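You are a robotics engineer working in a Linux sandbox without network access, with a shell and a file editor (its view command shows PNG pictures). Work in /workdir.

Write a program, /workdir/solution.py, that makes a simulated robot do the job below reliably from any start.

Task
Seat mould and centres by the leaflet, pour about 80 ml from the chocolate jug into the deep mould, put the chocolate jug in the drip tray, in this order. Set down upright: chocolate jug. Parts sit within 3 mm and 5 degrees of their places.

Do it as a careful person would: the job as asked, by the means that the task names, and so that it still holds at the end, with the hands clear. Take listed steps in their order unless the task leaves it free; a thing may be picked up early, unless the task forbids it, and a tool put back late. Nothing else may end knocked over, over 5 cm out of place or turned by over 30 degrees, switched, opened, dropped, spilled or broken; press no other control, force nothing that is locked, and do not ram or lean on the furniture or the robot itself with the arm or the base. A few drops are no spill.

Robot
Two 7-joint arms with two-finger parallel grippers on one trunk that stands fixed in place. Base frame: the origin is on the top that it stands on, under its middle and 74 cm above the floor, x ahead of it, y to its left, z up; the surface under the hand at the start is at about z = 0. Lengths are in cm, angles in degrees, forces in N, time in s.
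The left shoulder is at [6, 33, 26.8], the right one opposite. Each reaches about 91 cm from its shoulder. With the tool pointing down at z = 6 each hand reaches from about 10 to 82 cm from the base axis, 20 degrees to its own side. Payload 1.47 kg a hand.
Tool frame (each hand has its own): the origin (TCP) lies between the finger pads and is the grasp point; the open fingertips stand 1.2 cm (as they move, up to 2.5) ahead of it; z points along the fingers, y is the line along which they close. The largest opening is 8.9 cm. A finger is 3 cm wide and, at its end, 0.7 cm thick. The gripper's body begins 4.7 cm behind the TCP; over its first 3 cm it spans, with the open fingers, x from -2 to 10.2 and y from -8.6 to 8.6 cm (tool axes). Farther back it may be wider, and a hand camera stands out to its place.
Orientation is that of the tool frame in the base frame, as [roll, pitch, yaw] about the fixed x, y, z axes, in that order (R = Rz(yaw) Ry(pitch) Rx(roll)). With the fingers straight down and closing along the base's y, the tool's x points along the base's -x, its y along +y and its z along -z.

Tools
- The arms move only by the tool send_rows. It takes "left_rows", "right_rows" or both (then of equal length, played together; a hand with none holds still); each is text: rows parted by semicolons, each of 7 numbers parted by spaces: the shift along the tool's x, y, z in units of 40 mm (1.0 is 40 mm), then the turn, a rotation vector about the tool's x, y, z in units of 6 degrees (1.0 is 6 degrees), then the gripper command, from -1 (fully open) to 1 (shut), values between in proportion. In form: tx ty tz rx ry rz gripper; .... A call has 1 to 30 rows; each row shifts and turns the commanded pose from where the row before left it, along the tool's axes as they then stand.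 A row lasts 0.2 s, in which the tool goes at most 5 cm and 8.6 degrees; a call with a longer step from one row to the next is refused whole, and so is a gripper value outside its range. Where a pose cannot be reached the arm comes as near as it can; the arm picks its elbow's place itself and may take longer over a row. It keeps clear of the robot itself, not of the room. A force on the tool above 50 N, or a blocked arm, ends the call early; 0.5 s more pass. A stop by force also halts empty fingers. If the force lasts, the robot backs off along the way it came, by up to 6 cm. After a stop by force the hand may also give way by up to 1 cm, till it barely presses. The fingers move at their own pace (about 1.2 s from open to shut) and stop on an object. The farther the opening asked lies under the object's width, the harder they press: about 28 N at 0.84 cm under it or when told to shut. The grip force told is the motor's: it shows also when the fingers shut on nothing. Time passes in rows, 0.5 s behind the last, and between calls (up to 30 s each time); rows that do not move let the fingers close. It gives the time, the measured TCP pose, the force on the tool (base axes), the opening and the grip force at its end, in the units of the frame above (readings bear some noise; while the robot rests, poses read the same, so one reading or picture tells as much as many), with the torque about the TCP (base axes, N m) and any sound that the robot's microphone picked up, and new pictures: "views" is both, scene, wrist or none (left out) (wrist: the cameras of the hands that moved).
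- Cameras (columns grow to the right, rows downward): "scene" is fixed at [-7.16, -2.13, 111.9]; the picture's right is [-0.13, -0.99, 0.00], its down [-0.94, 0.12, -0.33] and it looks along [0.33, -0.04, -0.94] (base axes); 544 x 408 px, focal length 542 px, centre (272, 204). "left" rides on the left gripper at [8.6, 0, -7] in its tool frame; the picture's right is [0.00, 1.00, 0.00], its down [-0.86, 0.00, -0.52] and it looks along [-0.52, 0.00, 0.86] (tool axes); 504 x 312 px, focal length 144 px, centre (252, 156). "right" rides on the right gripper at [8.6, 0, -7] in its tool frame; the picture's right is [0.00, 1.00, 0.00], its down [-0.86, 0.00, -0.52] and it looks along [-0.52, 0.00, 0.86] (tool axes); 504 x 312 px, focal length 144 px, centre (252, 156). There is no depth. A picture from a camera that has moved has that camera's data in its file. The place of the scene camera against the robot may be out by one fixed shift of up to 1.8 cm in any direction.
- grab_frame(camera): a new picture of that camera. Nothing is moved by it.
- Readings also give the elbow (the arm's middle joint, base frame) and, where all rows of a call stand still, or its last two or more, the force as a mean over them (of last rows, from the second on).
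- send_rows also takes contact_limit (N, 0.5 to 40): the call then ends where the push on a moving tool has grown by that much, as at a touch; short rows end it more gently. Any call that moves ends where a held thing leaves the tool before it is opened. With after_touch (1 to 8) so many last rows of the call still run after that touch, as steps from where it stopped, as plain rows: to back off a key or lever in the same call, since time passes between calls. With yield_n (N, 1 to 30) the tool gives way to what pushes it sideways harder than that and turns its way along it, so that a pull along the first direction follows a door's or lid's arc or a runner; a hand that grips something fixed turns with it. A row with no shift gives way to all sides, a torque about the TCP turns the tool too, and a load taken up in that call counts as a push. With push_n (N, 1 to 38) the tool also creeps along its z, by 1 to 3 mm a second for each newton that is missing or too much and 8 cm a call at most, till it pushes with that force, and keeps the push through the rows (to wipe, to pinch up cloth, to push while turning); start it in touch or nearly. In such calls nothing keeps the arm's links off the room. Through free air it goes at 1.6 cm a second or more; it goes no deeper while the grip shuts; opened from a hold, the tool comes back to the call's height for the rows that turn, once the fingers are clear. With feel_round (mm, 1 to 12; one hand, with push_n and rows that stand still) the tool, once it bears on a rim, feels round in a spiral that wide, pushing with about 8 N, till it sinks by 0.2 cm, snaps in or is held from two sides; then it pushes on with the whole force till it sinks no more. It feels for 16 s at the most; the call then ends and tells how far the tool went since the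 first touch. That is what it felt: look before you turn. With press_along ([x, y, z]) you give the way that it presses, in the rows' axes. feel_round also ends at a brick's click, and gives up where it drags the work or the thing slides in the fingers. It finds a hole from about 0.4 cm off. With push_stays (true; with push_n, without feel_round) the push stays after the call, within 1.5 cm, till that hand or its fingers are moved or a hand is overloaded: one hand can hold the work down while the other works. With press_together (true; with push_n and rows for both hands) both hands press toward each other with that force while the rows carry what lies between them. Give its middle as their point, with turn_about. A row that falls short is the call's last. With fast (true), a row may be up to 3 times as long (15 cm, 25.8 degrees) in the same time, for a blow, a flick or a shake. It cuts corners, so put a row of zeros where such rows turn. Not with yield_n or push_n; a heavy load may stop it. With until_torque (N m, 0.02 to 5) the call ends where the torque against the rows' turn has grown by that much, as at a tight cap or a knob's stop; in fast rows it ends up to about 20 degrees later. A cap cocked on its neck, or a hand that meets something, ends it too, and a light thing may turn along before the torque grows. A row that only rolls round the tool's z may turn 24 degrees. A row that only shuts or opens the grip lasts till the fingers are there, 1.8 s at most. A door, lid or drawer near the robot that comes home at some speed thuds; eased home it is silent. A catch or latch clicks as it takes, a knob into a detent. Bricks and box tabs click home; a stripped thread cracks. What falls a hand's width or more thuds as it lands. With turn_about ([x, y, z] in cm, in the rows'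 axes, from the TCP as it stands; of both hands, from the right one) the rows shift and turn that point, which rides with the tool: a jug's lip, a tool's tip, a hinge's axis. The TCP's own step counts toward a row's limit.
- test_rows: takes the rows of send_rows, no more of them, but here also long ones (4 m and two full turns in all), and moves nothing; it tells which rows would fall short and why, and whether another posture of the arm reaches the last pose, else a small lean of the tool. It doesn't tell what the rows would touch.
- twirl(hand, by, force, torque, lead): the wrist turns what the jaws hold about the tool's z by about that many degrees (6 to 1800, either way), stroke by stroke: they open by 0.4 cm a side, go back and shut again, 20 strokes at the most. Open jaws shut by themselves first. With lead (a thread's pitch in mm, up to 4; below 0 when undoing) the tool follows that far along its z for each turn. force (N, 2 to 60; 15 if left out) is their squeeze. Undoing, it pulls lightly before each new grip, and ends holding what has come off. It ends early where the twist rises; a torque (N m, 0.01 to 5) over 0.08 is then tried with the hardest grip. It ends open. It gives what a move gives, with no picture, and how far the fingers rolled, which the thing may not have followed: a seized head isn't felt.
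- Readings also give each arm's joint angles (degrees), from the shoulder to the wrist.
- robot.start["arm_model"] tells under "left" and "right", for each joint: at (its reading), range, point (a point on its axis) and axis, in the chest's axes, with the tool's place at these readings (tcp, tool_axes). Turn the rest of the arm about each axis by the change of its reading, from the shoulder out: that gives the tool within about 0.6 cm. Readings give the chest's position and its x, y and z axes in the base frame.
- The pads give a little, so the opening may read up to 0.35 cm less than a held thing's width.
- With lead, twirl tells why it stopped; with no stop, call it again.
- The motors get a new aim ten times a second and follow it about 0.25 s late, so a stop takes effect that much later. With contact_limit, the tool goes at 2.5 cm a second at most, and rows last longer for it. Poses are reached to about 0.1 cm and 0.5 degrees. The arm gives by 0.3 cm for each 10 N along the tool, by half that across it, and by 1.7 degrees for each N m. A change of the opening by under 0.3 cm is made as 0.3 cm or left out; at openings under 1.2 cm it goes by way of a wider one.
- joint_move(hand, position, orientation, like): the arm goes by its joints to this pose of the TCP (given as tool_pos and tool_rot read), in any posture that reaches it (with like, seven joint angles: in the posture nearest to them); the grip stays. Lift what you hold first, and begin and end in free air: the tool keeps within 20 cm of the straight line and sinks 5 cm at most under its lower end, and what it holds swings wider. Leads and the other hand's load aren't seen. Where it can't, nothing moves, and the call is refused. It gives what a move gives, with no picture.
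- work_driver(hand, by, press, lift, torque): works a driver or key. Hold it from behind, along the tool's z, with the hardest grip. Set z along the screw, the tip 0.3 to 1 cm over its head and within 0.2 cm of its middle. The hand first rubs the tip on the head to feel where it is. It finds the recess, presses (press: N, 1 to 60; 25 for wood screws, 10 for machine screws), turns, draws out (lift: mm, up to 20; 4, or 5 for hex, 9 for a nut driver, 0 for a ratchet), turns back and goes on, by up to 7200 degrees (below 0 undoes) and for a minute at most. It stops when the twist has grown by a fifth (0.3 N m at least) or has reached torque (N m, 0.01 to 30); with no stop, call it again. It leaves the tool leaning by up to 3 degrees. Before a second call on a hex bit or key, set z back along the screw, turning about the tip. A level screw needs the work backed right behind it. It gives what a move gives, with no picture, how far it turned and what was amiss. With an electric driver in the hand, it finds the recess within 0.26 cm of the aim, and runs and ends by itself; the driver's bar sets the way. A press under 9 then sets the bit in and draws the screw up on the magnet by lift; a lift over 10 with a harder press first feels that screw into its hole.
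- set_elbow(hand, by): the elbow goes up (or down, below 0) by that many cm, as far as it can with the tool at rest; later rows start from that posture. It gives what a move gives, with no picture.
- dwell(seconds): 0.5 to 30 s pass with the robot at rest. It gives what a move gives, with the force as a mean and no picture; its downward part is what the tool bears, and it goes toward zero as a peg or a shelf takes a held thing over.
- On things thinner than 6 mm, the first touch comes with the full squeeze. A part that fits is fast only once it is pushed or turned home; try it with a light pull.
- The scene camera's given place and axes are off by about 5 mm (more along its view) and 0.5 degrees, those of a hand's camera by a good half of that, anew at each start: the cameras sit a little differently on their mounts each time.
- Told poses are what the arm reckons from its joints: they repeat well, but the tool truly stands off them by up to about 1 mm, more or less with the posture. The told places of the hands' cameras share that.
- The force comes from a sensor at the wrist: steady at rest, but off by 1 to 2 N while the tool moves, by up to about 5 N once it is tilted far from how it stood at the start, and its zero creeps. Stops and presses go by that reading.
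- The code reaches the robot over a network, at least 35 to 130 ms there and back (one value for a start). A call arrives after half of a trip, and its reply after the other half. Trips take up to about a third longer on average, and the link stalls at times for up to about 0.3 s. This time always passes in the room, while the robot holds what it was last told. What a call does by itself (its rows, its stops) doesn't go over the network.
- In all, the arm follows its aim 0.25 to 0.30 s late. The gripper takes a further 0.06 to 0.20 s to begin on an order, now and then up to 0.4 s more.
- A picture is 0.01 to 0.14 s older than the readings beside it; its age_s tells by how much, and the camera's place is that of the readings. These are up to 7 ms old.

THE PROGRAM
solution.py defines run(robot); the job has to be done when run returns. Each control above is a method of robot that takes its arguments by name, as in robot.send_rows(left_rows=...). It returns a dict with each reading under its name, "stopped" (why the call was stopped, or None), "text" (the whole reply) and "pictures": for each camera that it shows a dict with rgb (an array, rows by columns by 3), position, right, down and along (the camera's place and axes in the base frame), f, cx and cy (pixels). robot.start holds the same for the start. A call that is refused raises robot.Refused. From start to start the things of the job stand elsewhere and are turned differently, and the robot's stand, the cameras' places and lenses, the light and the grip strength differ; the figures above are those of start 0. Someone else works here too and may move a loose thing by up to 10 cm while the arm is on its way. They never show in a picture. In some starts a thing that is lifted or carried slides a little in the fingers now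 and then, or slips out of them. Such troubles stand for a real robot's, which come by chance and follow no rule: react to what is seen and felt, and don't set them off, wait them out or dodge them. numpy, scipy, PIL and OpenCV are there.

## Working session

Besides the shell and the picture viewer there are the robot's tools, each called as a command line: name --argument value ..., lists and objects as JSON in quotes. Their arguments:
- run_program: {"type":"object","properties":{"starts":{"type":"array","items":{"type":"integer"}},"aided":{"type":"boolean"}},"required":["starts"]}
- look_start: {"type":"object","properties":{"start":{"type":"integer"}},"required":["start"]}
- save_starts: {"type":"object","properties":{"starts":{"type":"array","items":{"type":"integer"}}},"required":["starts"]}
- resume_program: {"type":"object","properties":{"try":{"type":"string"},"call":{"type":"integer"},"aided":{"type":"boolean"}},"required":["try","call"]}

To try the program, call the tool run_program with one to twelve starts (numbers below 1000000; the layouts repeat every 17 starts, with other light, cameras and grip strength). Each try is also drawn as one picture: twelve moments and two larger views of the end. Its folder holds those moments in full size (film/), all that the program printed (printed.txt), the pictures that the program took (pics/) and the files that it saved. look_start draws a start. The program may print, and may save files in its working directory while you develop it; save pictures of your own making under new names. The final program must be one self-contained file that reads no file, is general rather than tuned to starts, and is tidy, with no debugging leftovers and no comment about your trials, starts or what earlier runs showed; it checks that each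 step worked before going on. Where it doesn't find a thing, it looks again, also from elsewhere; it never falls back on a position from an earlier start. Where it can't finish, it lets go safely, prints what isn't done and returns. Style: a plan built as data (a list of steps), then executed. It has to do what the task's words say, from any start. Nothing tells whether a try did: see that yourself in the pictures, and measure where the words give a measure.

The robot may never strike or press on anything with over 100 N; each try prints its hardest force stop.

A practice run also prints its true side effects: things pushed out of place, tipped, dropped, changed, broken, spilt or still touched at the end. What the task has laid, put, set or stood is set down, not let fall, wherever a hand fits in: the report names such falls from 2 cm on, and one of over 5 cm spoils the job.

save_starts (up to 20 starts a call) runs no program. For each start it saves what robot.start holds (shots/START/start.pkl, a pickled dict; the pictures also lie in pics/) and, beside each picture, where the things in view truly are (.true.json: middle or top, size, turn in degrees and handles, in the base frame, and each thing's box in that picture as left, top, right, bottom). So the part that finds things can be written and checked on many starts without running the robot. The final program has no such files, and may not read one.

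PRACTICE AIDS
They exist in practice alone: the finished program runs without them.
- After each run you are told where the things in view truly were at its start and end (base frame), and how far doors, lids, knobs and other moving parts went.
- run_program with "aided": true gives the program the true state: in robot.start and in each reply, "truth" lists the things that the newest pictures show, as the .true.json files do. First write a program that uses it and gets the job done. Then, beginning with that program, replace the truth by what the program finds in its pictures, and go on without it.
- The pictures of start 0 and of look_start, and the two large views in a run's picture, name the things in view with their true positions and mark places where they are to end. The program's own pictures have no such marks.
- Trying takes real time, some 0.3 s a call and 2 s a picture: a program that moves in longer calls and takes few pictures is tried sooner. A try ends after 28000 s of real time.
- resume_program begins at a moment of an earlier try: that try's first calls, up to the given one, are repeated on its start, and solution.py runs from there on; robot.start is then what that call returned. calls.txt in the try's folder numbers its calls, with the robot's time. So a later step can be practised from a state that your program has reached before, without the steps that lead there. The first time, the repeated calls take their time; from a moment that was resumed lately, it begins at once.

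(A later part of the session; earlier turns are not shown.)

```bash
cd /workdir && cat src/00_head.py src/10_geometry.py src/20_things.py src/30_views.py
```

```text
"""Makes a batch of chocolates with a two-armed robot.

The mould and the centres are seated as the leaflet shows, chocolate is poured
over them, and the jug is stood in the drip tray. Everything is found with the
hand cameras. Lengths are in cm, angles in degrees, forces in N, volumes in ml.
"""

import itertools
from collections import Counter
from contextlib import suppress
from dataclasses import dataclass, replace
from functools import cached_property

import cv2
import numpy as np
from scipy.ndimage import map_coordinates
from scipy.optimize import brentq, least_squares
from scipy.spatial.transform import Rotation


class Setback(Exception):
    """An attempt did not work out."""


class Blocked(Setback):
    """A move was given up before it began."""
# ---------------------------------------------------------------- geometry

X, Y, Z = np.eye(3)


def turn(axis, angle):
    """Rotation matrices about unit axes; both arguments may be batches."""
    axis = np.asarray(axis, float)
    angle = np.radians(np.asarray(angle, float))[..., None, None]
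    cross = np.cross(np.eye(3), axis[..., None, :])
    return np.eye(3) + np.sin(angle) * cross + (1 - np.cos(angle)) * (cross @ cross)


def spin(vector):
    """The rotation matrix of a rotation vector."""
    return Rotation.from_rotvec(vector, degrees=True).as_matrix()


def length(v):
    return np.linalg.norm(v, axis=-1)


def unit(v):
    return np.asarray(v, float) / np.maximum(length(v), 1e-9)[..., None]


def dot(a, b):
    return (a * b).sum(-1)


def wrap(angle, period=360.0):
    return (angle + period / 2) % period - period / 2


def toward(heading):
    """The level unit vector (or vectors) of a heading."""
    angle = np.radians(heading)
    return np.stack([np.cos(angle), np.sin(angle), 0 * angle], -1)


def bearing(v):
    return float(np.degrees(np.arctan2(v[1], v[0])))


def at_height(point, z):
    return np.array([point[0], point[1], z], float)


def apart(a, b):
    """The level distance between two points."""
    return float(np.hypot(a[0] - b[0], a[1] - b[1]))


def angle_about(axis, a, b):
    """The turn about an axis that brings a nearest to b."""
    return np.degrees(np.arctan2(dot(axis, np.cross(a, b)), dot(a, b) - dot(axis, a) * dot(axis, b)))


def turns_giving(axis, a, b, value):
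    """Both turns of a about an axis after which a . b equals value; nan where there is none."""
    fixed = dot(axis, a) * dot(axis, b)
    size = np.hypot(dot(axis, np.cross(a, b)), dot(a, b) - fixed)
    with np.errstate(invalid="ignore", divide="ignore"):
        spread = np.degrees(np.arccos((value - fixed) / size))
    middle = angle_about(axis, a, b)
    return np.stack([middle + spread, middle - spread])


@dataclass(frozen=True, eq=False)
class Frame:
    """A rigid placement: an origin and axes (the columns of rot)."""

    pos: np.ndarray
    rot: np.ndarray

    @staticmethod
    def level(pos, yaw):
        return Frame(np.asarray(pos, float), turn(Z, yaw))

    @property
    def yaw(self):
        return bearing(self.rot[:, 0])

    @property
    def tilt(self):
        return float(np.degrees(np.arccos(np.clip(self.rot[2, 2], -1, 1))))

    def out(self, points):
        return np.asarray(points, float) @ self.rot.T + self.pos

    def into(self, points):
        return (np.asarray(points, float) - self.pos) @ self.rot

    def __matmul__(self, other):
        return Frame(self.out(other.pos), self.rot @ other.rot)

    def inverse(self):
        return Frame(-self.pos @ self.rot, self.rot.T)

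    def nudged(self, change):
        """Shifted by change[:3] and turned by change[3:], both in its own axes."""
        return self @ Frame(change[:3], spin(change[3:]))


ORIGIN = Frame.level(np.zeros(3), 0)


@dataclass(frozen=True, eq=False)
class Pose:
    """A tool pose whose fingers close along a level line.

    The camera's side faces `heading`. At pitch 0 the fingers point down; a
    positive pitch swings them toward the heading, with the camera on top.
    """

    pos: np.ndarray
    heading: float
    pitch: float = 0.0

    @staticmethod
    def of(frame):
        heading = bearing(frame.rot[:, 1]) + 90
        along = frame.rot[:, 2]
        return Pose(frame.pos, heading, float(np.degrees(np.arctan2(along @ toward(heading), -along[2]))))

    @cached_property
    def frame(self):
        return Frame(self.pos, turn(Z, self.heading) @ np.diag([1.0, -1.0, -1.0]) @ turn(Y, self.pitch))

    def moved(self, shift):
        return replace(self, pos=self.pos + shift)

    def raised(self, by):
        return self.moved(by * Z)

    def backed(self, by):
        return self.moved(-by * self.frame.rot[:, 2])


def pose_with(point, place, heading, pitch=0.0):
    """The pose that has a point given in tool axes at a place."""
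    place = np.asarray(place, float)
    return Pose(place - Pose(np.zeros(3), heading, pitch).frame.out(point), heading, pitch)


class Kinematics:
    """One arm's joints, from the robot's own model of them."""

    def __init__(self, start, hand):
        model = start["arm_model"][hand]
        chest, origin = np.array(start["chest axes"]), np.array(start["chest position"])
        self.zero = np.array(model["at"])
        self.low, self.high = np.array(model["range"]).T
        self.point = np.array(model["point"]) @ chest + origin
        self.axis = unit(np.array(model["axis"]) @ chest)
        self.tcp = np.array(model["tcp"]) @ chest + origin
        self.rot = Rotation.from_matrix((np.array(model["tool_axes"]) @ chest).T).as_matrix()
        self.shoulder = self.point[0]
        self.side = np.sign(self.shoulder[1])

    def chain(self, q):
        """For a batch of postures: the joints' and the TCP's places, and how each link is turned."""
        rots, places = [np.tile(np.eye(3), (len(q), 1, 1))], [np.tile(self.shoulder, (len(q), 1))]
        for j, link in enumerate(np.diff([*self.point, self.tcp], axis=0)):
            rots.append(rots[-1] @ turn(self.axis[j], q[:, j] - self.zero[j]))
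            places.append(places[-1] + rots[-1] @ link)
        return np.stack(places, 1), np.stack(rots[1:], 1)

    def tools(self, q):
        places, rots = self.chain(q)
        return [Frame(place, rot @ self.rot) for place, rot in zip(places[:, 7], rots[:, 6])]

    def links(self, q):
        """Centres of spheres of LINK_RADIUS that cover the arm; its elbow and wrist stand out on the outer side."""
        places, rots = self.chain(q)
        top, elbow, wrist = places[:, 2], places[:, 3], places[:, 4]
        elbow_out, wrist_out = (self.side * rots[:, j] @ self.axis[j] for j in (3, 5))
        fore = rots[:, 4] @ (self.axis[4] * np.sign(self.axis[4] @ (self.point[4] - self.point[3])))
        return np.stack([top, elbow, elbow + 8 * elbow_out, wrist - 26 * fore + 7 * elbow_out, wrist - 18 * fore,
                         wrist - 9 * fore + 4.5 * wrist_out, wrist + 5.5 * wrist_out, wrist], 1)

    def track(self, q, frames):
        """The postures that the arm goes through in rows: it moves its joints as little as it can."""
        postures = []
        for frame in frames:
            for _ in range(2):
                places, rots = (part[0] for part in self.chain(q[None]))
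                axes = np.einsum("jab,jb->ja", rots, self.axis)
                rates = np.hstack([np.radians(np.cross(axes, places[7] - places[:7])), axes]).T
                miss = Rotation.from_matrix(frame.rot @ (rots[6] @ self.rot).T).as_rotvec(degrees=True)
                q = q + np.linalg.lstsq(rates, np.r_[frame.pos - places[7], miss], rcond=1e-3)[0]
            postures.append(q)
        return np.array(postures)

    def postures(self, tool):
        """Postures that give a tool frame, sampled more finely near the easiest and where the upper arm is upright."""
        coarse = self.solve(tool, np.arange(self.low[6], self.high[6], 3.0))
        if not len(coarse):
            return coarse
        middles = coarse[[self.strain(coarse).argmin(), abs(coarse[:, 1]).argmin()], 6]
        return np.concatenate([coarse, self.solve(tool, np.add.outer(middles, np.arange(-3, 3, 0.2)).ravel())])

    def solve(self, tool, last_joint):
        """All postures within the joints' ranges that give a tool frame, for some angles of the last joint."""
        a, elbow, wrist = self.axis, self.point[3], self.point[5]
        d7 = last_joint - self.zero[6]
        whole = tool.rot @ self.rot.T
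        six = whole @ turn(a[6], -d7)
        reach = tool.pos + whole @ (self.point[6] - self.tcp) + six @ (wrist - self.point[6]) - self.shoulder
        fore, upper = wrist - elbow, elbow - self.shoulder
        d4 = turns_giving(a[3], fore, upper, (dot(reach, reach) - fore @ fore - upper @ upper) / 2)
        d4 = np.where(abs(wrap(d4[0] + self.zero[3] - 100)) < abs(wrap(d4[1] + self.zero[3] - 100)), *d4)
        bend = turn(a[3], d4)
        line, aim = unit(upper + bend @ fore), unit(reach)
        normal = unit(np.cross(line, aim))
        swing = turn(normal, angle_about(normal, line, aim))
        three = turn(aim, turns_giving(aim, swing @ bend @ a[4], six @ a[5], a[4] @ a[5])) @ swing
        rest = np.swapaxes(three @ bend, -1, -2) @ six
        d5 = angle_about(a[4], a[5], rest @ a[5])
        d6 = angle_about(a[5], a[4], turn(a[4], -d5) @ rest @ a[4])
        d2 = turns_giving(a[1], a[2], a[0], dot(three @ a[2], a[0]))
        d1 = angle_about(a[0], turn(a[1], d2) @ a[2], three @ a[2])
        d3 = angle_about(a[2], a[1], turn(a[1], -d2) @ turn(a[0], -d1) @ three @ a[1])
        q = np.stack(np.broadcast_arrays(d1, d2, d3, d4, d5, d6, d7), -1).reshape(-1, 7) + self.zero
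        middle = (self.low + self.high) / 2
        q = wrap(q - middle) + middle
        return q[self.slack(q).min(1, initial=np.inf) > 5]

    def slack(self, q):
        return np.minimum(q - self.low, self.high - q)

    def strain(self, q):
        """How far postures are from an easy one: elbow up, no joint near its end, arm neither stretched nor folded."""
        return ((q[..., 2] / 70) ** 2 + (q[..., 4] / 90) ** 2 + (q[..., 6] / 150) ** 4
                + 2 * np.exp(-self.slack(q) / 10).sum(-1)
                + np.exp((35 - q[..., 3]) / 10) + np.exp((q[..., 3] - 170) / 4))
# ---------------------------------------------------------------- the things and the hand


@dataclass(frozen=True)
class Prism:
    """A rounded rectangle about (x, y), drawn out from low to high; a cylinder if the corners take up the sides."""

    long: float
    wide: float
    low: float
    high: float
    corner: float = 0.0
    x: float = 0.0
    y: float = 0.0

    @property
    def core(self):
        return np.array([self.long, self.wide]) / 2 - self.corner

    def distance(self, points):
        """Signed distance from the surface, negative inside."""
        over = abs(points[..., :2] - (self.x, self.y)) - self.core
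        side = length(np.maximum(over, 0)) + np.minimum(over.max(-1), 0) - self.corner
        cap = np.maximum(self.low - points[..., 2], points[..., 2] - self.high)
        return np.hypot(np.maximum(side, 0), np.maximum(cap, 0)) + np.minimum(np.maximum(side, cap), 0)

    def outline(self, step):
        """Points round the rectangle at z = 0, anticlockwise, and their outward normals."""
        corners = np.array([[1, -1], [1, 1], [-1, 1], [-1, -1], [1, -1]]) * self.core
        points, headings = [], []
        for side, (a, b) in enumerate(zip(corners, corners[1:])):
            straight, bent = round(length(b - a) / step), round(self.corner * np.pi / 2 / step)
            points += [a + (b - a) * (i + 0.5) / straight for i in range(straight)] + [b] * bent
            headings += [90.0 * side] * straight + [90 * (side + (i + 0.5) / bent) for i in range(bent)]
        normals = toward(np.array(headings))
        return np.pad(np.array(points) + (self.x, self.y), ((0, 0), (0, 1))) + self.corner * normals, normals

    def skin(self, step):
        """Points on the lower and upper edge."""
        points = self.outline(step)[0]
        return np.concatenate([points + self.low * Z, points + self.high * Z])


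def cylinder(radius, low, high):
    return Prism(2 * radius, 2 * radius, low, high, radius)


@dataclass(eq=False)
class Thing:
    name: str
    frame: Frame
    parts: tuple

    @cached_property
    def radius(self):
        return max(length(np.array([abs(p.x) + p.long / 2, abs(p.y) + p.wide / 2, max(-p.low, p.high)]))
                   for p in self.parts)

    def distance(self, points):
        local = self.frame.into(points)
        return np.min([part.distance(local) for part in self.parts], 0)


TABLE = "table"
CENTRE = cylinder(1.05, -1.0, 1.0)
BOARD = Prism(22.0, 17.0, 0.0, 0.8, 0.3)
TRAY = Prism(12.0, 10.0, 0.0, 1.35, 2.0)
TRAY_FLOOR = 0.4
CARRIER = Prism(25.0, 17.0, 0.0, 0.55)
CARRIER_BARS = Prism(21.4, 14.0, 0.0, 1.4)
MOULD = Prism(19.8, 12.0, 0.0, 1.9)
MOULD_TABS = Prism(23.8, 3.5, 1.6, 1.9, 1.0)
MOULD_REST = Prism(19.4, 12.0, 0.0, 2.0)
CAVITY = Prism(3.8, 2.8, 0.35, 1.5)
CAVITIES = {(row, column): replace(CAVITY, x=4.6 * (column - 1.5), y=3.6 * (1 - row))
            for row in range(3) for column in range(4)}
JUG = cylinder(2.85, 0.0, 8.5)
JUG_BORE, JUG_FLOOR, SPOUT_LENGTH = 2.75, 0.1, 0.84
JUG_SPOUT = Prism(2.0, 2.0, 7.0, 8.5, 1.0, x=2.7)
JUG_HANDLE = Prism(3.6, 0.8, 2.4, 7.8, x=-4.6)
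SHEET = Prism(42.0, 29.7, -0.1, 0.0, y=14.85)
SHEET_LEAN = Frame(np.zeros(3), turn(X, 61))
DRAWING_SCALE = 0.555  # of the leaflet's view from above
STEP_ICONS = ((-4.1, 19.2), (6.2, 19.2), (-24.3, 6.0))  # from the middle of that view
SHEET_STAND = Prism(42.0, 29.7, -14.0, 0.0, y=14.85)
WALL = Prism(60.0, 400.0, 0.0, 200.0, x=30.0)
TRUNK = (cylinder(5.2, 0, 8), Prism(17.4, 6.2, 7.8, 10.6, 0.5, x=-1.5), Prism(20.0, 5.0, 10, 110, 2.0, x=-8.0))
ARM_BASE = (cylinder(6.6, 0, 2), cylinder(5.2, 0, 32))

MOULD_WALLS = (replace(MOULD, high=CAVITY.high),
               *(replace(MOULD, wide=0.4, y=side * 5.8) for side in (1, -1)),
               *(replace(MOULD_TABS, long=2.4, x=side * 10.7) for side in (1, -1)),
               *(replace(MOULD, long=0.4, x=side * 9.7) for side in (1, -1)))
PARTS = {"board": (BOARD,), "tray": (TRAY,), "carrier": (CARRIER, CARRIER_BARS), "mould": MOULD_WALLS,
         "jug": (JUG, JUG_SPOUT, JUG_HANDLE), "leaflet": (SHEET_STAND,)}

LINK_RADIUS = 5.0
FULL_OPENING = 8.89
FINGER_WIDTH = 3.0
CAMERA_PLACE = np.array([8.6, 0.0, -7.0])
SIGHT_LINE = turn(Y, -10) @ Z


def fingertip(opening):
    """How far the fingertips stand ahead of the TCP."""
    return float(np.interp(opening, [0.0, 2.0, 3.2, 4.4, 5.7, FULL_OPENING], [2.53, 2.54, 2.49, 2.38, 2.18, 1.25]))


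def grid(xs, ys, zs, *rest):
    return np.array([(*point, *rest) for point in itertools.product(xs, ys, zs)], float)


def hand_spheres(opening):
    """Spheres (x, y, z, radius) in tool axes that cover the hand; those of the bulky parts include a margin."""
    tip, inner = fingertip(opening), opening / 2
    across = np.linspace(-FINGER_WIDTH / 2, FINGER_WIDTH / 2, 5)
    finger = np.concatenate([grid(across, [inner, inner + 0.7], [tip, tip - 0.9], 0.0),
                             grid(across[::2], [inner + 0.1, inner + 1.2], [tip - 2.0, tip - 3.4], 0.1),
                             grid([-0.8, 0.8], [inner + 1.5], [tip - 5.0], 1.3),
                             grid([-0.6, 0.6], [inner / 2 + 4.0], [-4.6], 1.6)])
    return np.concatenate([finger, finger * [1, -1, 1, 1],
                           grid([0], np.linspace(-6.6, 6.6, 7), [-7.0], 2.7),
                           [(8.6, 0, -7.2, 2.9), (7.0, 0, -10.0, 2.0), (5.5, 0, -13.0, 2.0)],
                           grid([0], [-2.5, 2.5], [-10.5], 4.0),
                           grid([0], [0], [-15.0, -19.0, -24.0], LINK_RADIUS)])
# ---------------------------------------------------------------- pictures


class Camera:
    """What has been learnt of a hand camera: its mounting error and how it shows the table's colour."""

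    def __init__(self):
        self.error = np.zeros(6)
        self.table = None


def hand_hulls(opening):
    """Convex pieces, in tool axes, that hide the scene from the hand's own camera."""
    tip, inner = fingertip(opening), opening / 2
    blade = grid([-1.5, 1.5], [inner, inner + 0.7], [tip, tip - 4.0])
    back = grid([-1.5, 1.5], [inner + 0.3, inner + 1.35], [tip - 1.9, tip - 5.5])
    link = np.concatenate([grid([-1.5, 1.8], [inner + 0.7, inner + 2.3], [tip - 4.0]),
                           grid([-1.5, 1.8], [min(inner + 0.7, 1.5 + inner / 2), 7.0 + inner / 2], [-6.0])])
    body = grid([-2.0, 2.1], [-7.0, 7.0], [-4.6, -8.0])
    return [piece * (1, side, 1) for piece in (blade, back, link) for side in (1, -1)] + [body]


class View:
    """A picture from a hand camera, with its colours told relative to the table's."""

    def __init__(self, picture, camera, tool, opening):
        axes = np.array([picture["right"], picture["down"], picture["along"]]).T
        self.told = Frame(np.array(picture["position"]), Rotation.from_matrix(axes).as_matrix())
        self.focal, self.middle = picture["f"], np.array([picture["cx"], picture["cy"]]) - 0.5
        self.camera, self.tool, self.opening = camera, tool, opening
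        self.rgb, self.images = picture["rgb"], {}
        if camera.table is None:
            camera.table = self.table_colour()

    def table_colour(self):
        """The commonest strong colour on the plane in front of the robot."""
        pixels = self.project(grid(range(14, 56), range(-44, 45), [0.0]))
        colours = self.sample(self.rgb, pixels[self.shows(pixels)]) + 4
        strength = np.log(colours.max(1) / colours.min(1))
        return np.median(colours[abs(strength - np.percentile(strength, 75)) < 0.15], 0)

    @property
    def frame(self):
        return self.told.nudged(self.camera.error)

    @property
    def colours(self):
        return ((self.rgb + 4.0) / self.camera.table).astype(np.float32)

    def filtered(self, cue):
        if cue not in self.images:
            self.images[cue] = cue(self.colours)
        return self.images[cue]

    def project(self, points, error=None):
        local = (self.frame if error is None else self.told.nudged(error)).into(points)
        return local[..., :2] / np.maximum(local[..., 2:], 0.05) * self.focal + self.middle

    def cover(self, hulls, margin=2):
        """A mask of the pixels that some convex pieces take up."""
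        mask = np.zeros(self.rgb.shape[:2], np.uint8)
        for hull in hulls:
            cv2.fillConvexPoly(mask, cv2.convexHull(self.project(hull).round().astype(np.int32)), 1)
        return cv2.dilate(mask, np.ones((2 * margin + 1,) * 2, np.uint8)) > 0

    @cached_property
    def unhidden(self):
        return ~self.cover([self.tool.out(hull) for hull in hand_hulls(self.opening)])

    @staticmethod
    def sample(image, pixels):
        spots = [pixels[..., 1], pixels[..., 0]]
        if image.ndim == 2:
            return map_coordinates(image, spots, float, 1)
        return np.stack([map_coordinates(image[..., k], spots, float, 1) for k in range(image.shape[2])], -1)

    def shows(self, pixels):
        return self.sample(self.unhidden.view(np.uint8), pixels) > 0.99
```

```bash
cd /workdir && cat src/32_finding.py src/34_fitting.py
```

```text
# ---------------------------------------------------------------- finding things

WHITE_HUE = np.array([-0.46, -0.70])


def ramp(value, zero, one):
    return np.clip((value - zero) / (one - zero), 0, 1)


def paleness(colours):
    """0 for the table's hue and 1 for white, whatever the shade."""
    logs = np.log(np.maximum(colours, 0.02))
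    return (logs[..., :2] - logs[..., 1:]) @ WHITE_HUE / (WHITE_HUE @ WHITE_HUE)


def tint(colours):
    """0 for the table, for white and for any blend of the two; above that toward green, below toward pink."""
    return 1 - colours @ (0.735, 0.0, 0.265) / colours[..., 1]


def not_table(colours):
    return ramp(paleness(colours), 0.25, 0.55)


def pale(colours):
    return ramp(paleness(colours), 0.4, 0.7) * ramp(colours[..., 1], 0.45, 0.75)


def dark(colours):
    return np.maximum(ramp(paleness(colours), 0.12, 0.3) * ramp(colours[..., 1], 0.8, 0.55),
                      ramp(colours[..., 1], 0.4, 0.25))


def pink(colours):
    colours = smoothed(colours)
    return ramp(tint(colours), -0.07, -0.14) * ramp(paleness(colours), 0.3, 0.5) * ramp(colours[..., 0], 0.25, 0.4)


def green(colours):
    colours = smoothed(colours)
    return ramp(tint(colours), 0.14, 0.22) * ramp(colours[..., 1], 0.25, 0.4)


def tan(colours):
    colours = smoothed(colours)
    return (np.interp(tint(colours), [0.015, 0.05, 0.14, 0.2], [0, 1, 1, 0]) * ramp(colours[..., 1], 0.35, 0.55)
            * np.interp(paleness(colours), [0.1, 0.25, 0.65, 0.85], [0, 1, 1, 0]))


def smoothed(image):
    return cv2.GaussianBlur(image, (0, 0), 0.7)


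LOOKS = {"marzipan": green, "marshmallow": pink, "biscuit": tan}


class Chart:
    """A plan view of a rectangle of the table, or of another plane, made from pictures."""

    def __init__(self, views, low=(-12, -72), high=(108, 72), step=0.5, plane=ORIGIN):
        self.views, self.step, self.plane = views, step, plane
        self.points = np.stack(np.meshgrid(*(np.arange(a, b, step) for a, b in zip(low, high)), [0.0],
                                           indexing="ij"), -1)[:, :, 0]

    @staticmethod
    def around(views, point, reach, step):
        return Chart(views, point[:2] - reach, point[:2] + reach, step)

    def layer(self, looks, height):
        """How well the plane at a height has some looks: the median over the views, nan where none shows it."""
        layers = []
        for view in self.views:
            pixels = view.project(self.plane.out(self.points + height * Z)).astype(np.float32)
            image = np.where(view.unhidden, view.filtered(looks), np.nan).astype(np.float32)
            layers.append(cv2.remap(image, pixels, None, cv2.INTER_LINEAR, borderValue=np.nan))
        ordered = np.sort(layers, 0)
        count = np.isfinite(ordered).sum(0)[None]
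        return sum(np.take_along_axis(ordered, i, 0)[0] for i in (np.maximum(count - 1, 0) // 2, count // 2)) / 2

    def table(self):
        """The table, as far as the chart goes."""
        plain = cv2.erode((self.layer(not_table, 0.0) < 0.3).astype(np.uint8), np.ones((5, 5), np.uint8))
        patches = cv2.findContours(plain, cv2.RETR_EXTERNAL, cv2.CHAIN_APPROX_SIMPLE)[0]
        largest = max(map(cv2.contourArea, patches))
        columns, rows = np.concatenate([p for p in patches if cv2.contourArea(p) > largest / 4])[:, 0].T
        middle, size, yaw = cv2.minAreaRect(self.points[rows, columns, :2].astype(np.float32))
        return Thing("table", Frame.level([*middle, 0], yaw), (Prism(*np.add(size, 4 * self.step), -1.0, 0.0),))

    def walls(self, table):
        """A wall behind each edge of the table beyond which no floor shows."""
        layer, top = self.layer(pale, 0.0), table.parts[0]
        for side, half in enumerate([top.long / 2, top.wide / 2] * 2):
            wall = Thing("wall", table.frame @ Frame.level((half + 1.2) * toward(90 * side), 90 * side), (WALL,))
            out, along, _ = np.moveaxis(wall.frame.into(self.points), -1, 0)
            strip = layer[(out > 1) & (out < 10) & (abs(along) < 35) & np.isfinite(layer)]
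            if len(strip) > 200 and strip.mean() > 0.85 and toward(wall.frame.yaw)[0] > -0.5:
                yield wall

    def match(self, layer, stencil, reach, yaws, allowed=True):
        """The level frame at which a stencil (weights over points in its own axes) fits a layer best, and how well."""
        span = np.arange(-round(reach / self.step), round(reach / self.step) + 1) * self.step
        points = grid(span, span, [0.0]).reshape(len(span), len(span), 3)
        filled = np.nan_to_num(layer, nan=0.4).astype(np.float32)
        best = -np.inf, None
        for yaw in yaws:
            scores = cv2.filter2D(filled, -1, stencil(points @ turn(Z, yaw)), borderType=cv2.BORDER_REPLICATE)
            scores = np.where(allowed, scores, -np.inf)
            spot = np.unravel_index(scores.argmax(), scores.shape)
            if scores[spot] > best[0]:
                best = scores[spot], Frame.level(self.points[spot], yaw)
        return best[1], best[0]

    def centres(self, allowed=True, height=2.0):
        """The kind and the place of every blob that could be a centre, the clearest of each kind first."""
        free = np.broadcast_to(allowed, self.points.shape[:2])
        for kind, looks in LOOKS.items():
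            layer = np.nan_to_num(self.layer(looks, height)).astype(np.float32)
            peaks = cv2.GaussianBlur(layer, (0, 0), 0.7 / self.step)
            while (peaks * free).max() > 0.35:
                place = self.points.reshape(-1, 3)[(peaks * free).argmax()]
                reach = length(self.points - place)
                if layer[(reach > 2.0) & (reach < 3.0)].mean() < 0.35:
                    yield kind, np.average(self.points, (0, 1), layer * (reach < 1.7)) + height * Z
                free = free & (reach > 2.1 + 0.8 * (layer > 0.3))


def share(mask):
    return mask / max(mask.sum(), 1)


def flat_distance(parts, points):
    return np.min([replace(part, low=-99.0, high=99.0).distance(points) for part in parts], 0)


def patch_stencil(*parts, rim=1.5):
    """Counts a shape, above all its edge, for and the ring round it against."""
    def stencil(points):
        gap = flat_distance(parts, points)
        inside = (share(gap < -0.2) + share((gap < -0.2) & (gap > -rim))) / 2
        return inside - share((gap > 0.3) & (gap < rim + 0.3))
    return stencil


def leaflet_stencil(points):
    """The foot of the sheet: something behind a line as long as it, bare table before it and at both ends."""
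    u, v = abs(points[..., 0]) - SHEET.long / 2, points[..., 1]
    behind = (v > 0.2) & (v < 3.0)
    ends = share(behind & (u > 1.0) & (u < 4.0))
    return share(behind & (u < 0)) - 0.6 * share((u < 0) & (v < -0.2) & (v > -2.0)) - 0.4 * ends


@dataclass(frozen=True)
class Sign:
    """How a thing shows from above."""

    looks: object
    height: float
    stencil: object
    reach: float
    yaws: range
    least: float = 0.55


SIGNS = {
    "leaflet": Sign(not_table, 0.0, leaflet_stencil, 26, range(0, 360, 2), 0.7),
    "carrier": Sign(pale, 0.5, patch_stencil(CARRIER), 18, range(0, 180, 3)),
    "board": Sign(pale, 0.8, patch_stencil(BOARD), 17, range(0, 180, 3)),
    "tray": Sign(pale, 1.0, patch_stencil(TRAY), 11, range(0, 180, 4)),
    "mould": Sign(dark, 3.0, patch_stencil(MOULD, MOULD_TABS), 15, range(0, 180, 3), 0.45),
    "jug": Sign(dark, 7.8, patch_stencil(JUG, JUG_HANDLE, rim=1.0), 8, range(0, 360, 8), 0.3),
}


def spot(name, chart, allowed=True):
    """The level frame at which a chart shows a thing, or None."""
    sign = SIGNS[name]
    frame, score = chart.match(chart.layer(sign.looks, sign.height), sign.stencil, sign.reach, sign.yaws, allowed)
    return frame if score > sign.least else None


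def brightness(colours):
    return np.log(colours[..., 0] + colours[..., 1] + 0.1)


def read_leaflet(views, sheet):
    """The cavities with the kind of centre for each, in the order of the leaflet's steps."""
    chart = Chart(views, (-SHEET.long / 2, 0), (SHEET.long / 2 + 2, SHEET.wide), 0.12, sheet)
    marks = [replace(cylinder(0.4, 0, 0), x=cavity.x * DRAWING_SCALE, y=cavity.y * DRAWING_SCALE)
             for cavity in CAVITIES.values()]

    def dots(points):
        gap = flat_distance(marks, points)
        return share(gap < 0) - share((gap > 0.4) & (gap < 0.7))

    drawing, contrast = chart.match(chart.layer(brightness, 0.0), dots, 6.5, range(-6, 7, 2))
    layers = {kind: np.nan_to_num(chart.layer(looks, 0.0)).astype(np.float32) for kind, looks in LOOKS.items()}

    def kind_at(place, size, leeway):
        near = length(drawing.into(chart.points) - (*place, 0)) < leeway
        scores = {kind: cv2.GaussianBlur(layer, (0, 0), size / 3 / chart.step)[near].max(initial=0)
                  for kind, layer in layers.items()}
        second, best = sorted(scores, key=scores.get)[-2:]
        if contrast < 0.3 or scores[best] < max(0.3, 1.2 * scores[second]):
            raise Setback("the leaflet cannot be read from here")
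        return best

    pattern = {cavity: kind_at((mark.x, mark.y), 0.7, 0.15) for cavity, mark in zip(CAVITIES, marks)}
    order = [kind_at(place, 1.6, 2.0) for place in STEP_ICONS]
    if set(order) != set(pattern.values()):
        raise Setback("the leaflet's steps do not match its drawing")
    return sorted(pattern.items(), key=lambda item: order.index(item[1]))
# ---------------------------------------------------------------- measuring things

# Ways in which a fit may change a frame: shifts along and turns about its own axes.
FREE = np.eye(6)
LEVEL, ROUND, ROLLING = FREE[[0, 1, 5]], FREE[:5], FREE[1:4]
CAMERA_DOUBT = np.array([0.3, 0.3, 0.4, 0.35, 0.35, 0.35])
POSE_DOUBT = 0.04


def rim(prism, height, step=0.4):
    """Points round a prism at a height and the edge's direction there, with the outside on its right."""
    points, normals = prism.outline(step)
    return points + height * Z, np.cross(Z, normals)


def silhouette(prism, eye, step=0.4, creases=False):
    """The outer edges of a prism as seen from an eye; with creases also the rest of the face that is turned to it."""
    points, normals = prism.outline(step)
    facing, along = dot(eye - points, normals) > 0, np.cross(Z, normals)
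    edges = []
    for height, way, open_face in ((prism.high, 1, eye[2] > prism.high), (prism.low, -1, eye[2] < prism.low)):
        shown = (facing != open_face) | (creases and open_face)
        edges.append((points[shown] + height * Z, along[shown] * (way if open_face else -way)))
    if not prism.core.any() and facing.any():
        heights = np.arange(prism.low + step / 2, prism.high, step)[:, None] * Z
        spread = np.degrees(np.arccos(prism.corner / apart(eye, (0, 0))))
        edges += [(prism.corner * toward(bearing(eye) + way * spread) + heights, np.tile(way * Z, (len(heights), 1)))
                  for way in (1, -1)]
    return joined(edges)


def joined(edges):
    return tuple(np.concatenate(part) for part in zip(*edges))


def in_sight(points, eye, screens):
    """Which points are not behind one of some things."""
    rays = points[:, None] + unit(eye - points)[:, None] * np.arange(0.4, 12, 0.4)[:, None]
    return np.all([np.ones(len(points), bool)] + [thing.distance(rays).min(1) > 0.1 for thing in screens], 0)


@dataclass(frozen=True)
class Shape:
    """What is fitted: edges(eye) in a thing's own axes, across which cue(colours) falls by at least `contrast`."""

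    edges: object
    cue: object
    contrast: float


class Trace:
    """The edge points of a shape and where, within some pixels of the expected place, one view shows them."""

    def __init__(self, view, shape, frame, reach, screens=()):
        points, directions = shape.edges(frame.into(view.frame.pos))
        pixels = view.project(frame.out(points))
        along = unit(view.project(frame.out(points + 0.05 * directions)) - pixels)
        normals = along @ [[0, 1], [-1, 0]]
        shown = view.shows(pixels + 2 * normals) & view.shows(pixels - 2 * normals)
        shown &= in_sight(frame.out(points), view.frame.pos, screens)
        self.view, self.points, self.normals = view, points[shown], normals[shown]
        offsets = np.arange(-reach - 1.5, reach + 1.6, 0.5)
        lines = pixels[shown, None] + offsets[:, None] * self.normals[:, None]
        image = view.filtered(shape.cue)
        profile = np.mean([view.sample(image, lines + side * along[shown, None]) for side in (-1, 0, 1)], 0)
        fall = profile[:, :-4] - profile[:, 4:]
        fall = (fall if fall.ndim == 2 else length(fall)) * view.shows(lines[:, 2:-2])
        peak = (fall * np.exp(-(offsets[2:-2] / reach) ** 2 / 2))[:, 1:-1].argmax(1) + 1
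        before, top, after = (fall[np.arange(len(peak)), peak + i] for i in (-1, 0, 1))
        between = np.clip((after - before) / np.maximum(4 * top - 2 * before - 2 * after, 1e-6), -1, 1)
        self.found = pixels[shown] + (offsets[peak + 2] + between / 2)[:, None] * self.normals
        self.weights = ramp(top, shape.contrast / 2, shape.contrast)

    def misses(self, frame, error=None):
        return dot(self.view.project(frame.out(self.points), error) - self.found, self.normals)


@dataclass(frozen=True)
class Fit:
    """A measured frame, the share of the edges in sight that bear it out, and how many those are."""

    frame: Frame
    support: float
    count: int

    @staticmethod
    def of(frame, traces):
        hits = np.concatenate([trace.weights * ramp(abs(trace.misses(frame)), 1.4, 0.7) for trace in traces])
        return Fit(frame, hits.sum() / max(len(hits), 1), len(hits))


def softened(misses, scale):
    """Residuals whose squares grow ever more slowly beyond a scale, so that stray edges count little."""
    return np.sign(misses) * scale * np.sqrt(np.log1p((misses / scale) ** 2))


def sliding(frame):
    """The ways of a level shift."""
    return np.pad(frame.rot[:2], ((0, 0), (0, 3)))


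def fit(shape, frame, views, ways, reaches, screens=()):
    """Changes a frame in some ways until a shape's edges lie on the pictures', sought within ever fewer pixels."""
    for reach in reaches:
        traces = [Trace(view, shape, frame, reach, screens) for view in views]

        def residuals(change):
            moved = frame.nudged(change @ ways)
            return np.concatenate([*(trace.weights * softened(trace.misses(moved), reach / 4) for trace in traces),
                                   change @ ways * (1, 1, 1, 0.03, 0.03, 0.03)])

        frame = frame.nudged(least_squares(residuals, np.zeros(len(ways)), method="lm", xtol=1e-3).x @ ways)
    return Fit.of(frame, traces)


def calibrate(shape, frame, views):
    """Finds a camera's mounting error from views of one level thing; each may be off as the arm's pose may be."""
    camera = views[0].camera
    for reach in (8, 4, 2):
        traces = [Trace(view, shape, frame, reach) for view in views]

        def residuals(values):
            moved, error, slips = frame.nudged(values[:3] @ LEVEL), values[3:9], values[9:].reshape(-1, 6)
            misses = [trace.weights * softened(trace.misses(moved, error + slip * POSE_DOUBT), reach / 4) / 0.5
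                      for trace, slip in zip(traces, slips)]
            return np.concatenate([*misses, error / CAMERA_DOUBT, slips.ravel()])

        values = least_squares(residuals, np.r_[0, 0, 0, camera.error, np.zeros(6 * len(views))], method="lm").x
        frame, camera.error = frame.nudged(values[:3] @ LEVEL), values[3:9]
    return Fit.of(frame, traces)


def greyness(colours):
    return colours[..., 2] - colours[..., 0]


def darkness(colours):
    return -brightness(colours)


def shade_and_hue(colours):
    red, green, blue = np.moveaxis(np.log(colours + (0.1, 0.15, 0.25)), -1, 0)
    return np.stack([0.8 * green, 2 * (red - green), blue - green], -1)


def blueness(colours):
    return np.log(colours[..., 2] + 0.2)


def gloss(colours):
    return np.log((colours[..., 2] + 0.15) / (colours[..., 0] + 0.05))


def jug_rim():
    """Both edges of the jug's bright rim, which runs out into the spout."""
    def ring(radius, angles):
        return toward(angles) * (radius + SPOUT_LENGTH * np.exp(-(angles / 21) ** 2))[:, None] + JUG.high * Z

    around = np.arange(-178.0, 180, 4)
    return joined((ring(radius, angles), way * unit(ring(radius, angles + 1) - ring(radius, angles - 1)))
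                  for radius, angles, way in ((2.96, around, 1), (2.7, around[abs(around) > 40], -1)))


def flat_shape(edges, cue, contrast):
    return Shape(lambda eye: edges, cue, contrast)


SHAPES = {
    "carrier": flat_shape(rim(CARRIER, CARRIER.high, 0.8), greyness, 0.3),
    "mould": flat_shape(joined(rim(cavity, cavity.high, 0.7) for cavity in CAVITIES.values()), darkness, 0.2),
    "jug": flat_shape(jug_rim(), blueness, 0.3),
    "board": flat_shape(rim(BOARD, BOARD.high, 0.8), greyness, 0.3),
    "tray": flat_shape(rim(TRAY, TRAY.high, 0.5), greyness, 0.3),
    "centre": Shape(lambda eye: silhouette(cylinder(1.02, -0.95, 0.95), eye, 0.25, True), shade_and_hue, 0.25),
    "standing centre": Shape(lambda eye: silhouette(cylinder(1.02, -0.75, 1.0), eye, 0.25, True), shade_and_hue, 0.25),
}


def chocolate_level(view, jug):
    """How high the chocolate stands in the jug, and how clearly: its surface is greyer than the wall that it meets."""
    eye, heights = jug.into(view.frame.pos), np.arange(JUG_FLOOR - 0.3, JUG.high - 1.5, 0.04)
    wall = JUG_BORE * toward(bearing(eye) + np.arange(110, 251, 2)) + heights[:, None, None] * Z
    mouth = wall + (JUG.high - wall[..., 2:]) / (eye[2] - wall[..., 2:]) * (eye - wall)
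    pixels = view.project(jug.out(wall))
    up = unit(view.project(jug.out(wall + 0.1 * Z)) - pixels)
    shown = (length(mouth[..., :2]) < JUG_BORE - 0.3) & view.shows(pixels)
    below, above = (view.sample(view.filtered(gloss), pixels + way * up) for way in (-1, 1))
    steps = (np.clip(below - above, -0.4, 0.4) * shown).sum(1) / np.maximum(shown.sum(1), 40)
    weights = np.maximum(steps - 0.6 * steps.max(), 1e-9) * (abs(heights - heights[steps.argmax()]) < 0.7)
    return np.average(heights, weights=weights), steps.max()
```

```bash
cd /workdir && cat src/40_arms.py
```

```text
# ---------------------------------------------------------------- the arms

TRAVEL_ROOM, WIDE_BERTH = 1.0, 3.5
HOVER = 4.0
MOST_EFFORT = 3.0
STEADY, GENTLE, SLOW, CREEP = (2.0, 6.0), (1.0, 4.0), (0.45, 1.2), (0.18, 1.0)  # cm and degrees a row


def as_path(poses):
    """Poses as the lines (x, y, z, heading, pitch) of an array."""
    path = np.array([[*pose.pos, pose.heading, pose.pitch] for pose in poses])
    path[:, 3] = np.unwrap(path[:, 3], period=360)
    return path


def paced(path, pace):
    """The poses along a path in equal steps of at most pace = (cm, degrees), without its start."""
    steps = np.diff(path, axis=0)
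    marks = np.cumsum([0, *np.maximum(length(steps[:, :3]) / pace[0], length(steps[:, 3:]) / pace[1]) + 1e-6])
    stops = np.linspace(0, marks[-1], int(marks[-1]) + 2)[1:]
    lines = np.stack([np.interp(stops, marks, column) for column in path.T], 1)
    return [Pose(line[:3], *line[3:]) for line in lines]


def frames_of(poses):
    return [pose.frame for pose in poses]


def detours(start, goal):
    """Lists of poses by which to go from one pose to another: directly, then up, across and down."""
    yield [start, goal]
    top = max(start.pos[2], goal.pos[2])
    for height in [top] + [height for height in (10, 15, 23, 37) if height > top + 1]:
        raised = [replace(pose, pos=at_height(pose.pos, height)) for pose in (start, goal) if height > pose.pos[2] + 0.5]
        if raised:
            yield [start, *raised, goal]


class Arm:
    """One arm with its hand and camera."""

    def __init__(self, rig, hand):
        self.rig, self.hand = rig, hand
        self.model = Kinematics(rig.robot.start, hand)
        self.camera = Camera()
        self.asked = FULL_OPENING
        self.held, self.hold, self.origin = None, None, None
        self.home = Pose(self.model.shoulder * Y + (48, 0, 37), 0.0, 10.0)
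        postures = self.model.postures(self.home.frame)
        self.parked = np.concatenate([self.model.links(postures[[self.model.strain(postures).argmin()]])[0],
                                      self.home.frame.out(grid([0], [-5, 5], [-3, -10]))])

    # What the arm knows

    def reading(self, name):
        return self.rig.readings[f"{self.hand}_{name}"]

    @property
    def frame(self):
        rot = Rotation.from_euler("xyz", self.reading("tool_rot"), degrees=True).as_matrix()
        return Frame(np.array(self.reading("tool_pos")), rot)

    @property
    def pose(self):
        return Pose.of(self.frame)

    @property
    def posture(self):
        return np.array(self.reading("joint angles"))

    def azimuth(self, point):
        return bearing(point - self.model.shoulder)

    def twist(self, pose):
        return wrap(pose.heading - self.azimuth(pose.pos))

    def unhandiness(self, point):
        return abs(apart(point, self.model.shoulder) - 45) / 25 + 0.4 * (self is not self.rig.active)

    # What it could do

    def rooms(self, frames, opening=None, touching=()):
        """The gap round the hand at each frame: as it is, with what it holds, or else empty at that opening."""
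        spheres = hand_spheres(self.asked if opening is None else opening)
        if self.held and opening is None:
            load = self.hold.out(np.concatenate([part.skin(0.8) for part in self.held.parts]))
            spheres = np.concatenate([spheres, np.pad(load, ((0, 0), (0, 1)))])
        points = np.array([frame.out(spheres[:, :3]) for frame in frames])
        return (self.rig.gaps(points, (self.held, *touching)) - spheres[:, 3]).min(1)

    def room(self, frames, opening=None, touching=()):
        return self.rooms(frames, opening, touching).min()

    def clears(self, frames):
        """Whether a way keeps a safe gap round the hand, as far as its ends allow; a load is kept lower."""
        rooms, places = self.rooms(frames), np.array([frame.pos for frame in frames])
        allowed = [rooms[end] - 0.1 + 0.2 * length(places - places[end]) for end in (0, -1)]
        return all(rooms >= np.min(allowed, 0).clip(max=TRAVEL_ROOM if self.held else WIDE_BERTH))

    def link_room(self, postures):
        """The least gap round the arm in each of some postures, also from the other arm at its home."""
        links = self.model.links(postures)
        between = length(links[..., None, :] - self.rig.other(self).parked).min(-1) - LINK_RADIUS
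        return np.minimum(self.rig.gaps(links, (self.held,)), between).min(-1) - LINK_RADIUS

    def easiest(self, pose, near=None):
        """The easiest posture for a pose that keeps the arm clear, and its effort: infinite if there is none."""
        postures = self.model.postures(pose.frame)
        efforts = self.model.strain(postures)
        postures, efforts = postures[efforts < MOST_EFFORT], efforts[efforts < MOST_EFFORT]
        if not len(postures):
            return None, np.inf
        room = self.link_room(postures)
        efforts = np.where(room > 0.5, efforts + ramp(room, 3.0, 0.5), np.inf)
        best = (efforts + (0 if near is None else (abs(postures - near).max(1) / 200) ** 2)).argmin()
        return postures[best], efforts[best]

    def effort(self, *poses):
        """How awkward the worst of some poses is for this arm."""
        worst = 0.0
        for pose in poses:
            worst = max(worst, self.easiest(pose)[1]) if worst < np.inf else worst
        return worst

    def toil(self, pose, opening, touching=(), least=0.03):
        """How awkward and how tight it is to come down on a pose with the empty hand; infinite if it cannot be done."""
        room = self.room(frames_of([pose.raised(by) for by in (0, 1.5, HOVER)]), opening, touching)
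        return self.effort(pose, pose.raised(HOVER)) + 1.5 * ramp(room, 0.9, 0) if room > least else np.inf

    def can_follow(self, poses, posture=None):
        """Whether rows through these poses keep the joints off their ends and the arm off everything."""
        postures = self.model.track(self.posture if posture is None else posture, frames_of(poses))
        return (self.model.slack(postures).min() > 4 and abs(np.diff(postures, axis=0)).max(initial=0) < 30
                and self.model.strain(postures).max() < MOST_EFFORT + 2 and self.link_room(postures).min() > 0)

    def can_swing(self, a, b):
        """Whether, between two postures, the arm and the hand keep clear and a jug stays level."""
        postures = np.linspace(a, b, int(abs(a - b).max() / 2) + 3)
        frames = self.model.tools(postures)
        if self.held and self.held.name == "jug" and max((frame @ self.hold).tilt for frame in frames) > 20:
            return False
        return self.link_room(postures).min() > min(0.0, self.link_room(a[None])[0] - 0.1) and self.clears(frames)

    def stray(self, a, b):
        """How far the tool leaves its straight way between two postures; sinking under it counts fourfold."""
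        places = self.model.chain(np.linspace(a, b, 21))[0][:, 7]
        return max(length(places - np.linspace(places[0], places[-1], 21)).max(),
                   4 * (places[[0, -1], 2].min() - places[:, 2].min()))

    # Moving in rows

    def rows(self, poses):
        frames = [self.frame] + frames_of(poses)
        steps = [a.inverse() @ b for a, b in zip(frames, frames[1:])]
        return [[*step.pos / 4, *Rotation.from_matrix(step.rot).as_rotvec(degrees=True) / 6] for step in steps]

    def send(self, rows, **options):
        grip = 1 - 2 * self.asked / FULL_OPENING
        text = "; ".join(" ".join(f"{value:.5f}" for value in (*row, grip)) for row in rows)
        return self.rig.call("send_rows", **{f"{self.hand}_rows": text}, **options)["stopped"]

    def play(self, poses, **options):
        """Goes through poses, one a row, and returns why it stopped early, if it did."""
        for first in range(0, len(poses), 29):
            stopped = self.send(self.rows(poses[first:first + 29]) + [[0] * 6], **options)
            if stopped:
                return stopped
        return None

    def confirm(self, goal, stopped):
        if stopped or length(self.frame.pos - goal.pos) > 1.0:
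            raise Setback(f"the {self.hand} arm did not get through: {stopped or 'it fell short'}")

    def follow(self, path, pace):
        poses = paced(path, pace)
        self.confirm(poses[-1], self.play(poses))

    def line(self, goal, pace=STEADY):
        self.follow(as_path([self.pose, goal]), pace)

    def rise(self, by, pace=STEADY):
        self.line(self.pose.raised(by), pace)

    def feel(self, goal, limit, creep=1.8):
        """Goes down to a pose, the last stretch very slowly, until it meets that force; returns whether it did."""
        start = self.pose
        brink = goal.raised(np.clip(start.pos[2] - goal.pos[2], 0, creep))
        poses = paced(as_path([start, brink]), SLOW) + paced(as_path([brink, goal]), CREEP)
        return bool(self.play(poses, contact_limit=limit))

    def settle(self, goal):
        """Makes up for what the arm has missed a pose by."""
        for _ in range(3):
            if apart(self.frame.pos, goal.pos) > 0.04:
                self.line(goal, CREEP)

    def sweep(self, start, goal, bulge=0.0):
        """A path between two poses that bulges to its left by so much, with the hand turning evenly on the arm."""
        shares = np.linspace(0, 1, 25)[:, None]
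        left = unit(np.cross(Z, goal.pos - start.pos))
        points = start.pos + shares * (goal.pos - start.pos) + bulge * np.sin(np.pi * shares) * left
        heading = np.unwrap([self.azimuth(point) for point in points], period=360)
        heading += np.linspace(self.twist(start), self.twist(goal), 25)
        return np.column_stack([points, heading, np.linspace(start.pitch, goal.pitch, 25)])

    def carry(self, goal, pace):
        """Goes to a pose in rows, which keep a load level, by the lowest way that is clear."""
        start = self.pose
        bulges = [bulge for bulge in (0, 5, -5, 10, -10, 16, -16, 24, -24) if abs(bulge) <= apart(start.pos, goal.pos)]
        for stops, bulge in itertools.product(detours(start, goal), bulges):
            legs = [self.sweep(a, b, bulge) for a, b in zip(stops, stops[1:])]
            poses = paced(np.concatenate(legs), (1.2, 5.0))
            if self.clears(frames_of([start, *poses])) and self.can_follow(poses):
                for leg in legs:
                    self.follow(leg, pace)
                return
        raise Blocked(f"the {self.hand} arm finds no clear way to {np.round(goal.pos)}")

    # Moving by the joints

    def swing(self, goal, posture):
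        """Goes to a frame in a posture; a wide swing is made in halves."""
        if self.stray(self.posture, posture) > 16:
            halfway = (self.posture + posture) / 2
            self.swing(self.model.tools(halfway[None])[0], halfway)
            return self.swing(goal, posture)
        orientation = Rotation.from_matrix(goal.rot).as_euler("xyz", degrees=True)
        reply = self.rig.call("joint_move", hand=self.hand, position=goal.pos.tolist(),
                              orientation=orientation.tolist(), like=posture.tolist())
        self.confirm(goal, reply["stopped"])

    def travel(self, goal):
        """Goes to a pose by its joints, into an easy posture, by the lowest way that is clear."""
        start = self.pose
        *halfway, heading, pitch = self.sweep(start, goal)[12]
        ways = list(detours(start, goal))
        ways += [[start, Pose(at_height(halfway, z), heading, pitch), goal] for z in (15, 25, 37)]
        ways += [[*out, *back[1:]] for out in detours(start, self.home) for back in detours(self.home, goal)]
        for widest, stops in itertools.product((16, 40), ways):
            postures = [self.posture]
            for stop in stops[1:]:
                posture, effort = self.easiest(stop, postures[-1])
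                if effort == np.inf or self.stray(postures[-1], posture) > widest:
                    break
                if not self.can_swing(postures[-1], posture):
                    break
                postures.append(posture)
            else:
                for stop, posture in zip(stops[1:], postures[1:]):
                    self.swing(stop.frame, posture)
                return
        raise Blocked(f"the {self.hand} arm finds no clear way to {np.round(goal.pos)}")

    def go(self, goal, pace=STEADY):
        """Goes to a pose in free air, for choice in rows with a load and by the joints without."""
        self.rig.give_way_to(self)
        first, second = [lambda: self.travel(goal), lambda: self.carry(goal, pace)][::-1 if self.held else 1]
        try:
            first()
        except Blocked:
            second()
        if self.model.strain(self.posture) > self.easiest(goal)[1] + 0.7:
            with suppress(Blocked):
                self.travel(goal)

    def withdraw(self):
        """Rises until the hand and its load are in free air."""
        poses = [self.pose.raised(by) for by in np.arange(0, 14.0)]
        clear = next((pose for pose in poses if self.room([pose.frame]) > TRAVEL_ROOM + 0.3), poses[4])
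        if clear is not poses[0]:
            self.line(clear, GENTLE)

    def go_home(self):
        if length(self.frame.pos - self.home.pos) > 1:
            try:
                self.travel(self.home)
            except Blocked:
                self.carry(self.home, STEADY)

    # The hand and its camera

    def grip(self, opening):
        if opening != self.asked:
            self.asked = opening
            self.send([[0] * 6])

    def squeeze(self):
        """The grip force; a small one is read several times."""
        forces = [self.reading("grasp_force")]
        while np.mean(forces) < 1.0 - 0.2 * len(forces) and len(forces) < 4:
            self.rig.dwell(0.5)
            forces.append(self.reading("grasp_force"))
        return np.mean(forces)

    def is_gripping(self):
        return self.reading("opening") > 1.2 and self.squeeze() > 0.18

    def take(self, thing):
        """Notes that a thing rides with the hand, as it now stands to it."""
        if thing is not self.held:
            self.origin = self.pose
        self.held, self.hold = thing, self.frame.inverse() @ thing.frame

    def let_go(self, opening):
        self.held = None
        self.grip(opening)

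    def look(self):
        picture = self.rig.call("grab_frame", camera=self.hand)["pictures"][self.hand]
        return View(picture, self.camera, self.frame, self.reading("opening"))


class Rig:
    """The robot, its latest readings and the things round it."""

    def __init__(self, robot):
        self.robot, self.readings = robot, dict(robot.start)
        self.arms = [Arm(self, "left"), Arm(self, "right")]
        self.active, self.chosen = None, Counter()
        self.things = []
        self.fixtures = [Thing("trunk", ORIGIN, TRUNK)]
        self.fixtures += [Thing("arm base", Frame.level(at_height(arm.model.shoulder, 0), 0), ARM_BASE)
                          for arm in self.arms]

    def call(self, control, **arguments):
        try:
            reply = getattr(self.robot, control)(**arguments)
        except self.robot.Refused as refusal:
            raise Blocked(f"{control} was refused: {refusal}") from None
        self.readings.update(reply)
        for arm in self.arms:
            if arm.held:
                arm.held.frame = arm.frame @ arm.hold
        return reply

    def dwell(self, seconds):
        self.call("dwell", seconds=seconds)

    def gaps(self, points, touching=()):
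        """How far points are from the table, the fixtures and all things but those that may be touched."""
        gaps = np.full(points.shape[:-1], np.inf) if TABLE in touching else points[..., 2]
        low, high = points.reshape(-1, 3).min(0), points.reshape(-1, 3).max(0)
        for thing in self.things + self.fixtures:
            near = length(thing.frame.pos - np.clip(thing.frame.pos, low, high)) < thing.radius + 10
            if near and thing not in touching:
                gaps = np.minimum(gaps, thing.distance(points))
        return gaps

    def other(self, arm):
        return self.arms[arm is self.arms[0]]

    def give_way_to(self, arm):
        """Sends the other arm home before this one works."""
        self.other(arm).go_home()
        self.active = arm

    def observe(self, point, distance, heading=None, pitch=10.0, arms=None):
        """Looks at a point from about that distance, heading and pitch; at pitch 10 straight from above."""
        options = []
        for arm, farther, turned, tipped in itertools.product(arms or self.arms, (0, 6, 14), range(-180, 180, 20),
                                                              (0, -15, 15, 30)):
            facing = turned + (arm.azimuth(point) if heading is None else heading)
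            pose = pose_with(CAMERA_PLACE + (distance + farther) * SIGHT_LINE, point, facing, pitch + tipped)
            cost = farther / 3 + abs(tipped) / 10 + abs(turned) / (150 if heading is None else 40)
            options.append((cost + arm.unhandiness(point), arm, pose))
        feasible = ((arm, pose) for _, arm, pose in sorted(options, key=lambda option: option[0])
                    if arm.room([pose.frame]) > TRAVEL_ROOM + 0.5 and arm.effort(pose) < 1.6)
        for arm, pose in itertools.islice(feasible, 6):
            with suppress(Blocked):
                arm.go(pose)
                return arm.look()
        raise Blocked(f"no hand can look at {np.round(point)}")

    def choose(self, options):
        """The cheapest of some (cost, arm, pose, ...); one that was chosen before counts as dearer each time."""
        def key(option):
            _, arm, pose = option[:3]
            return arm.hand, *np.round([*pose.pos / 2, pose.heading % 360 / 30, pose.pitch / 10])

        options = [option for option in options if option[0] < np.inf]
        if not options:
            return None
        best = min(options, key=lambda option: option[0] + 0.6 * self.chosen[key(option)])
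        self.chosen[key(best)] += 1
        return best[1:]
```

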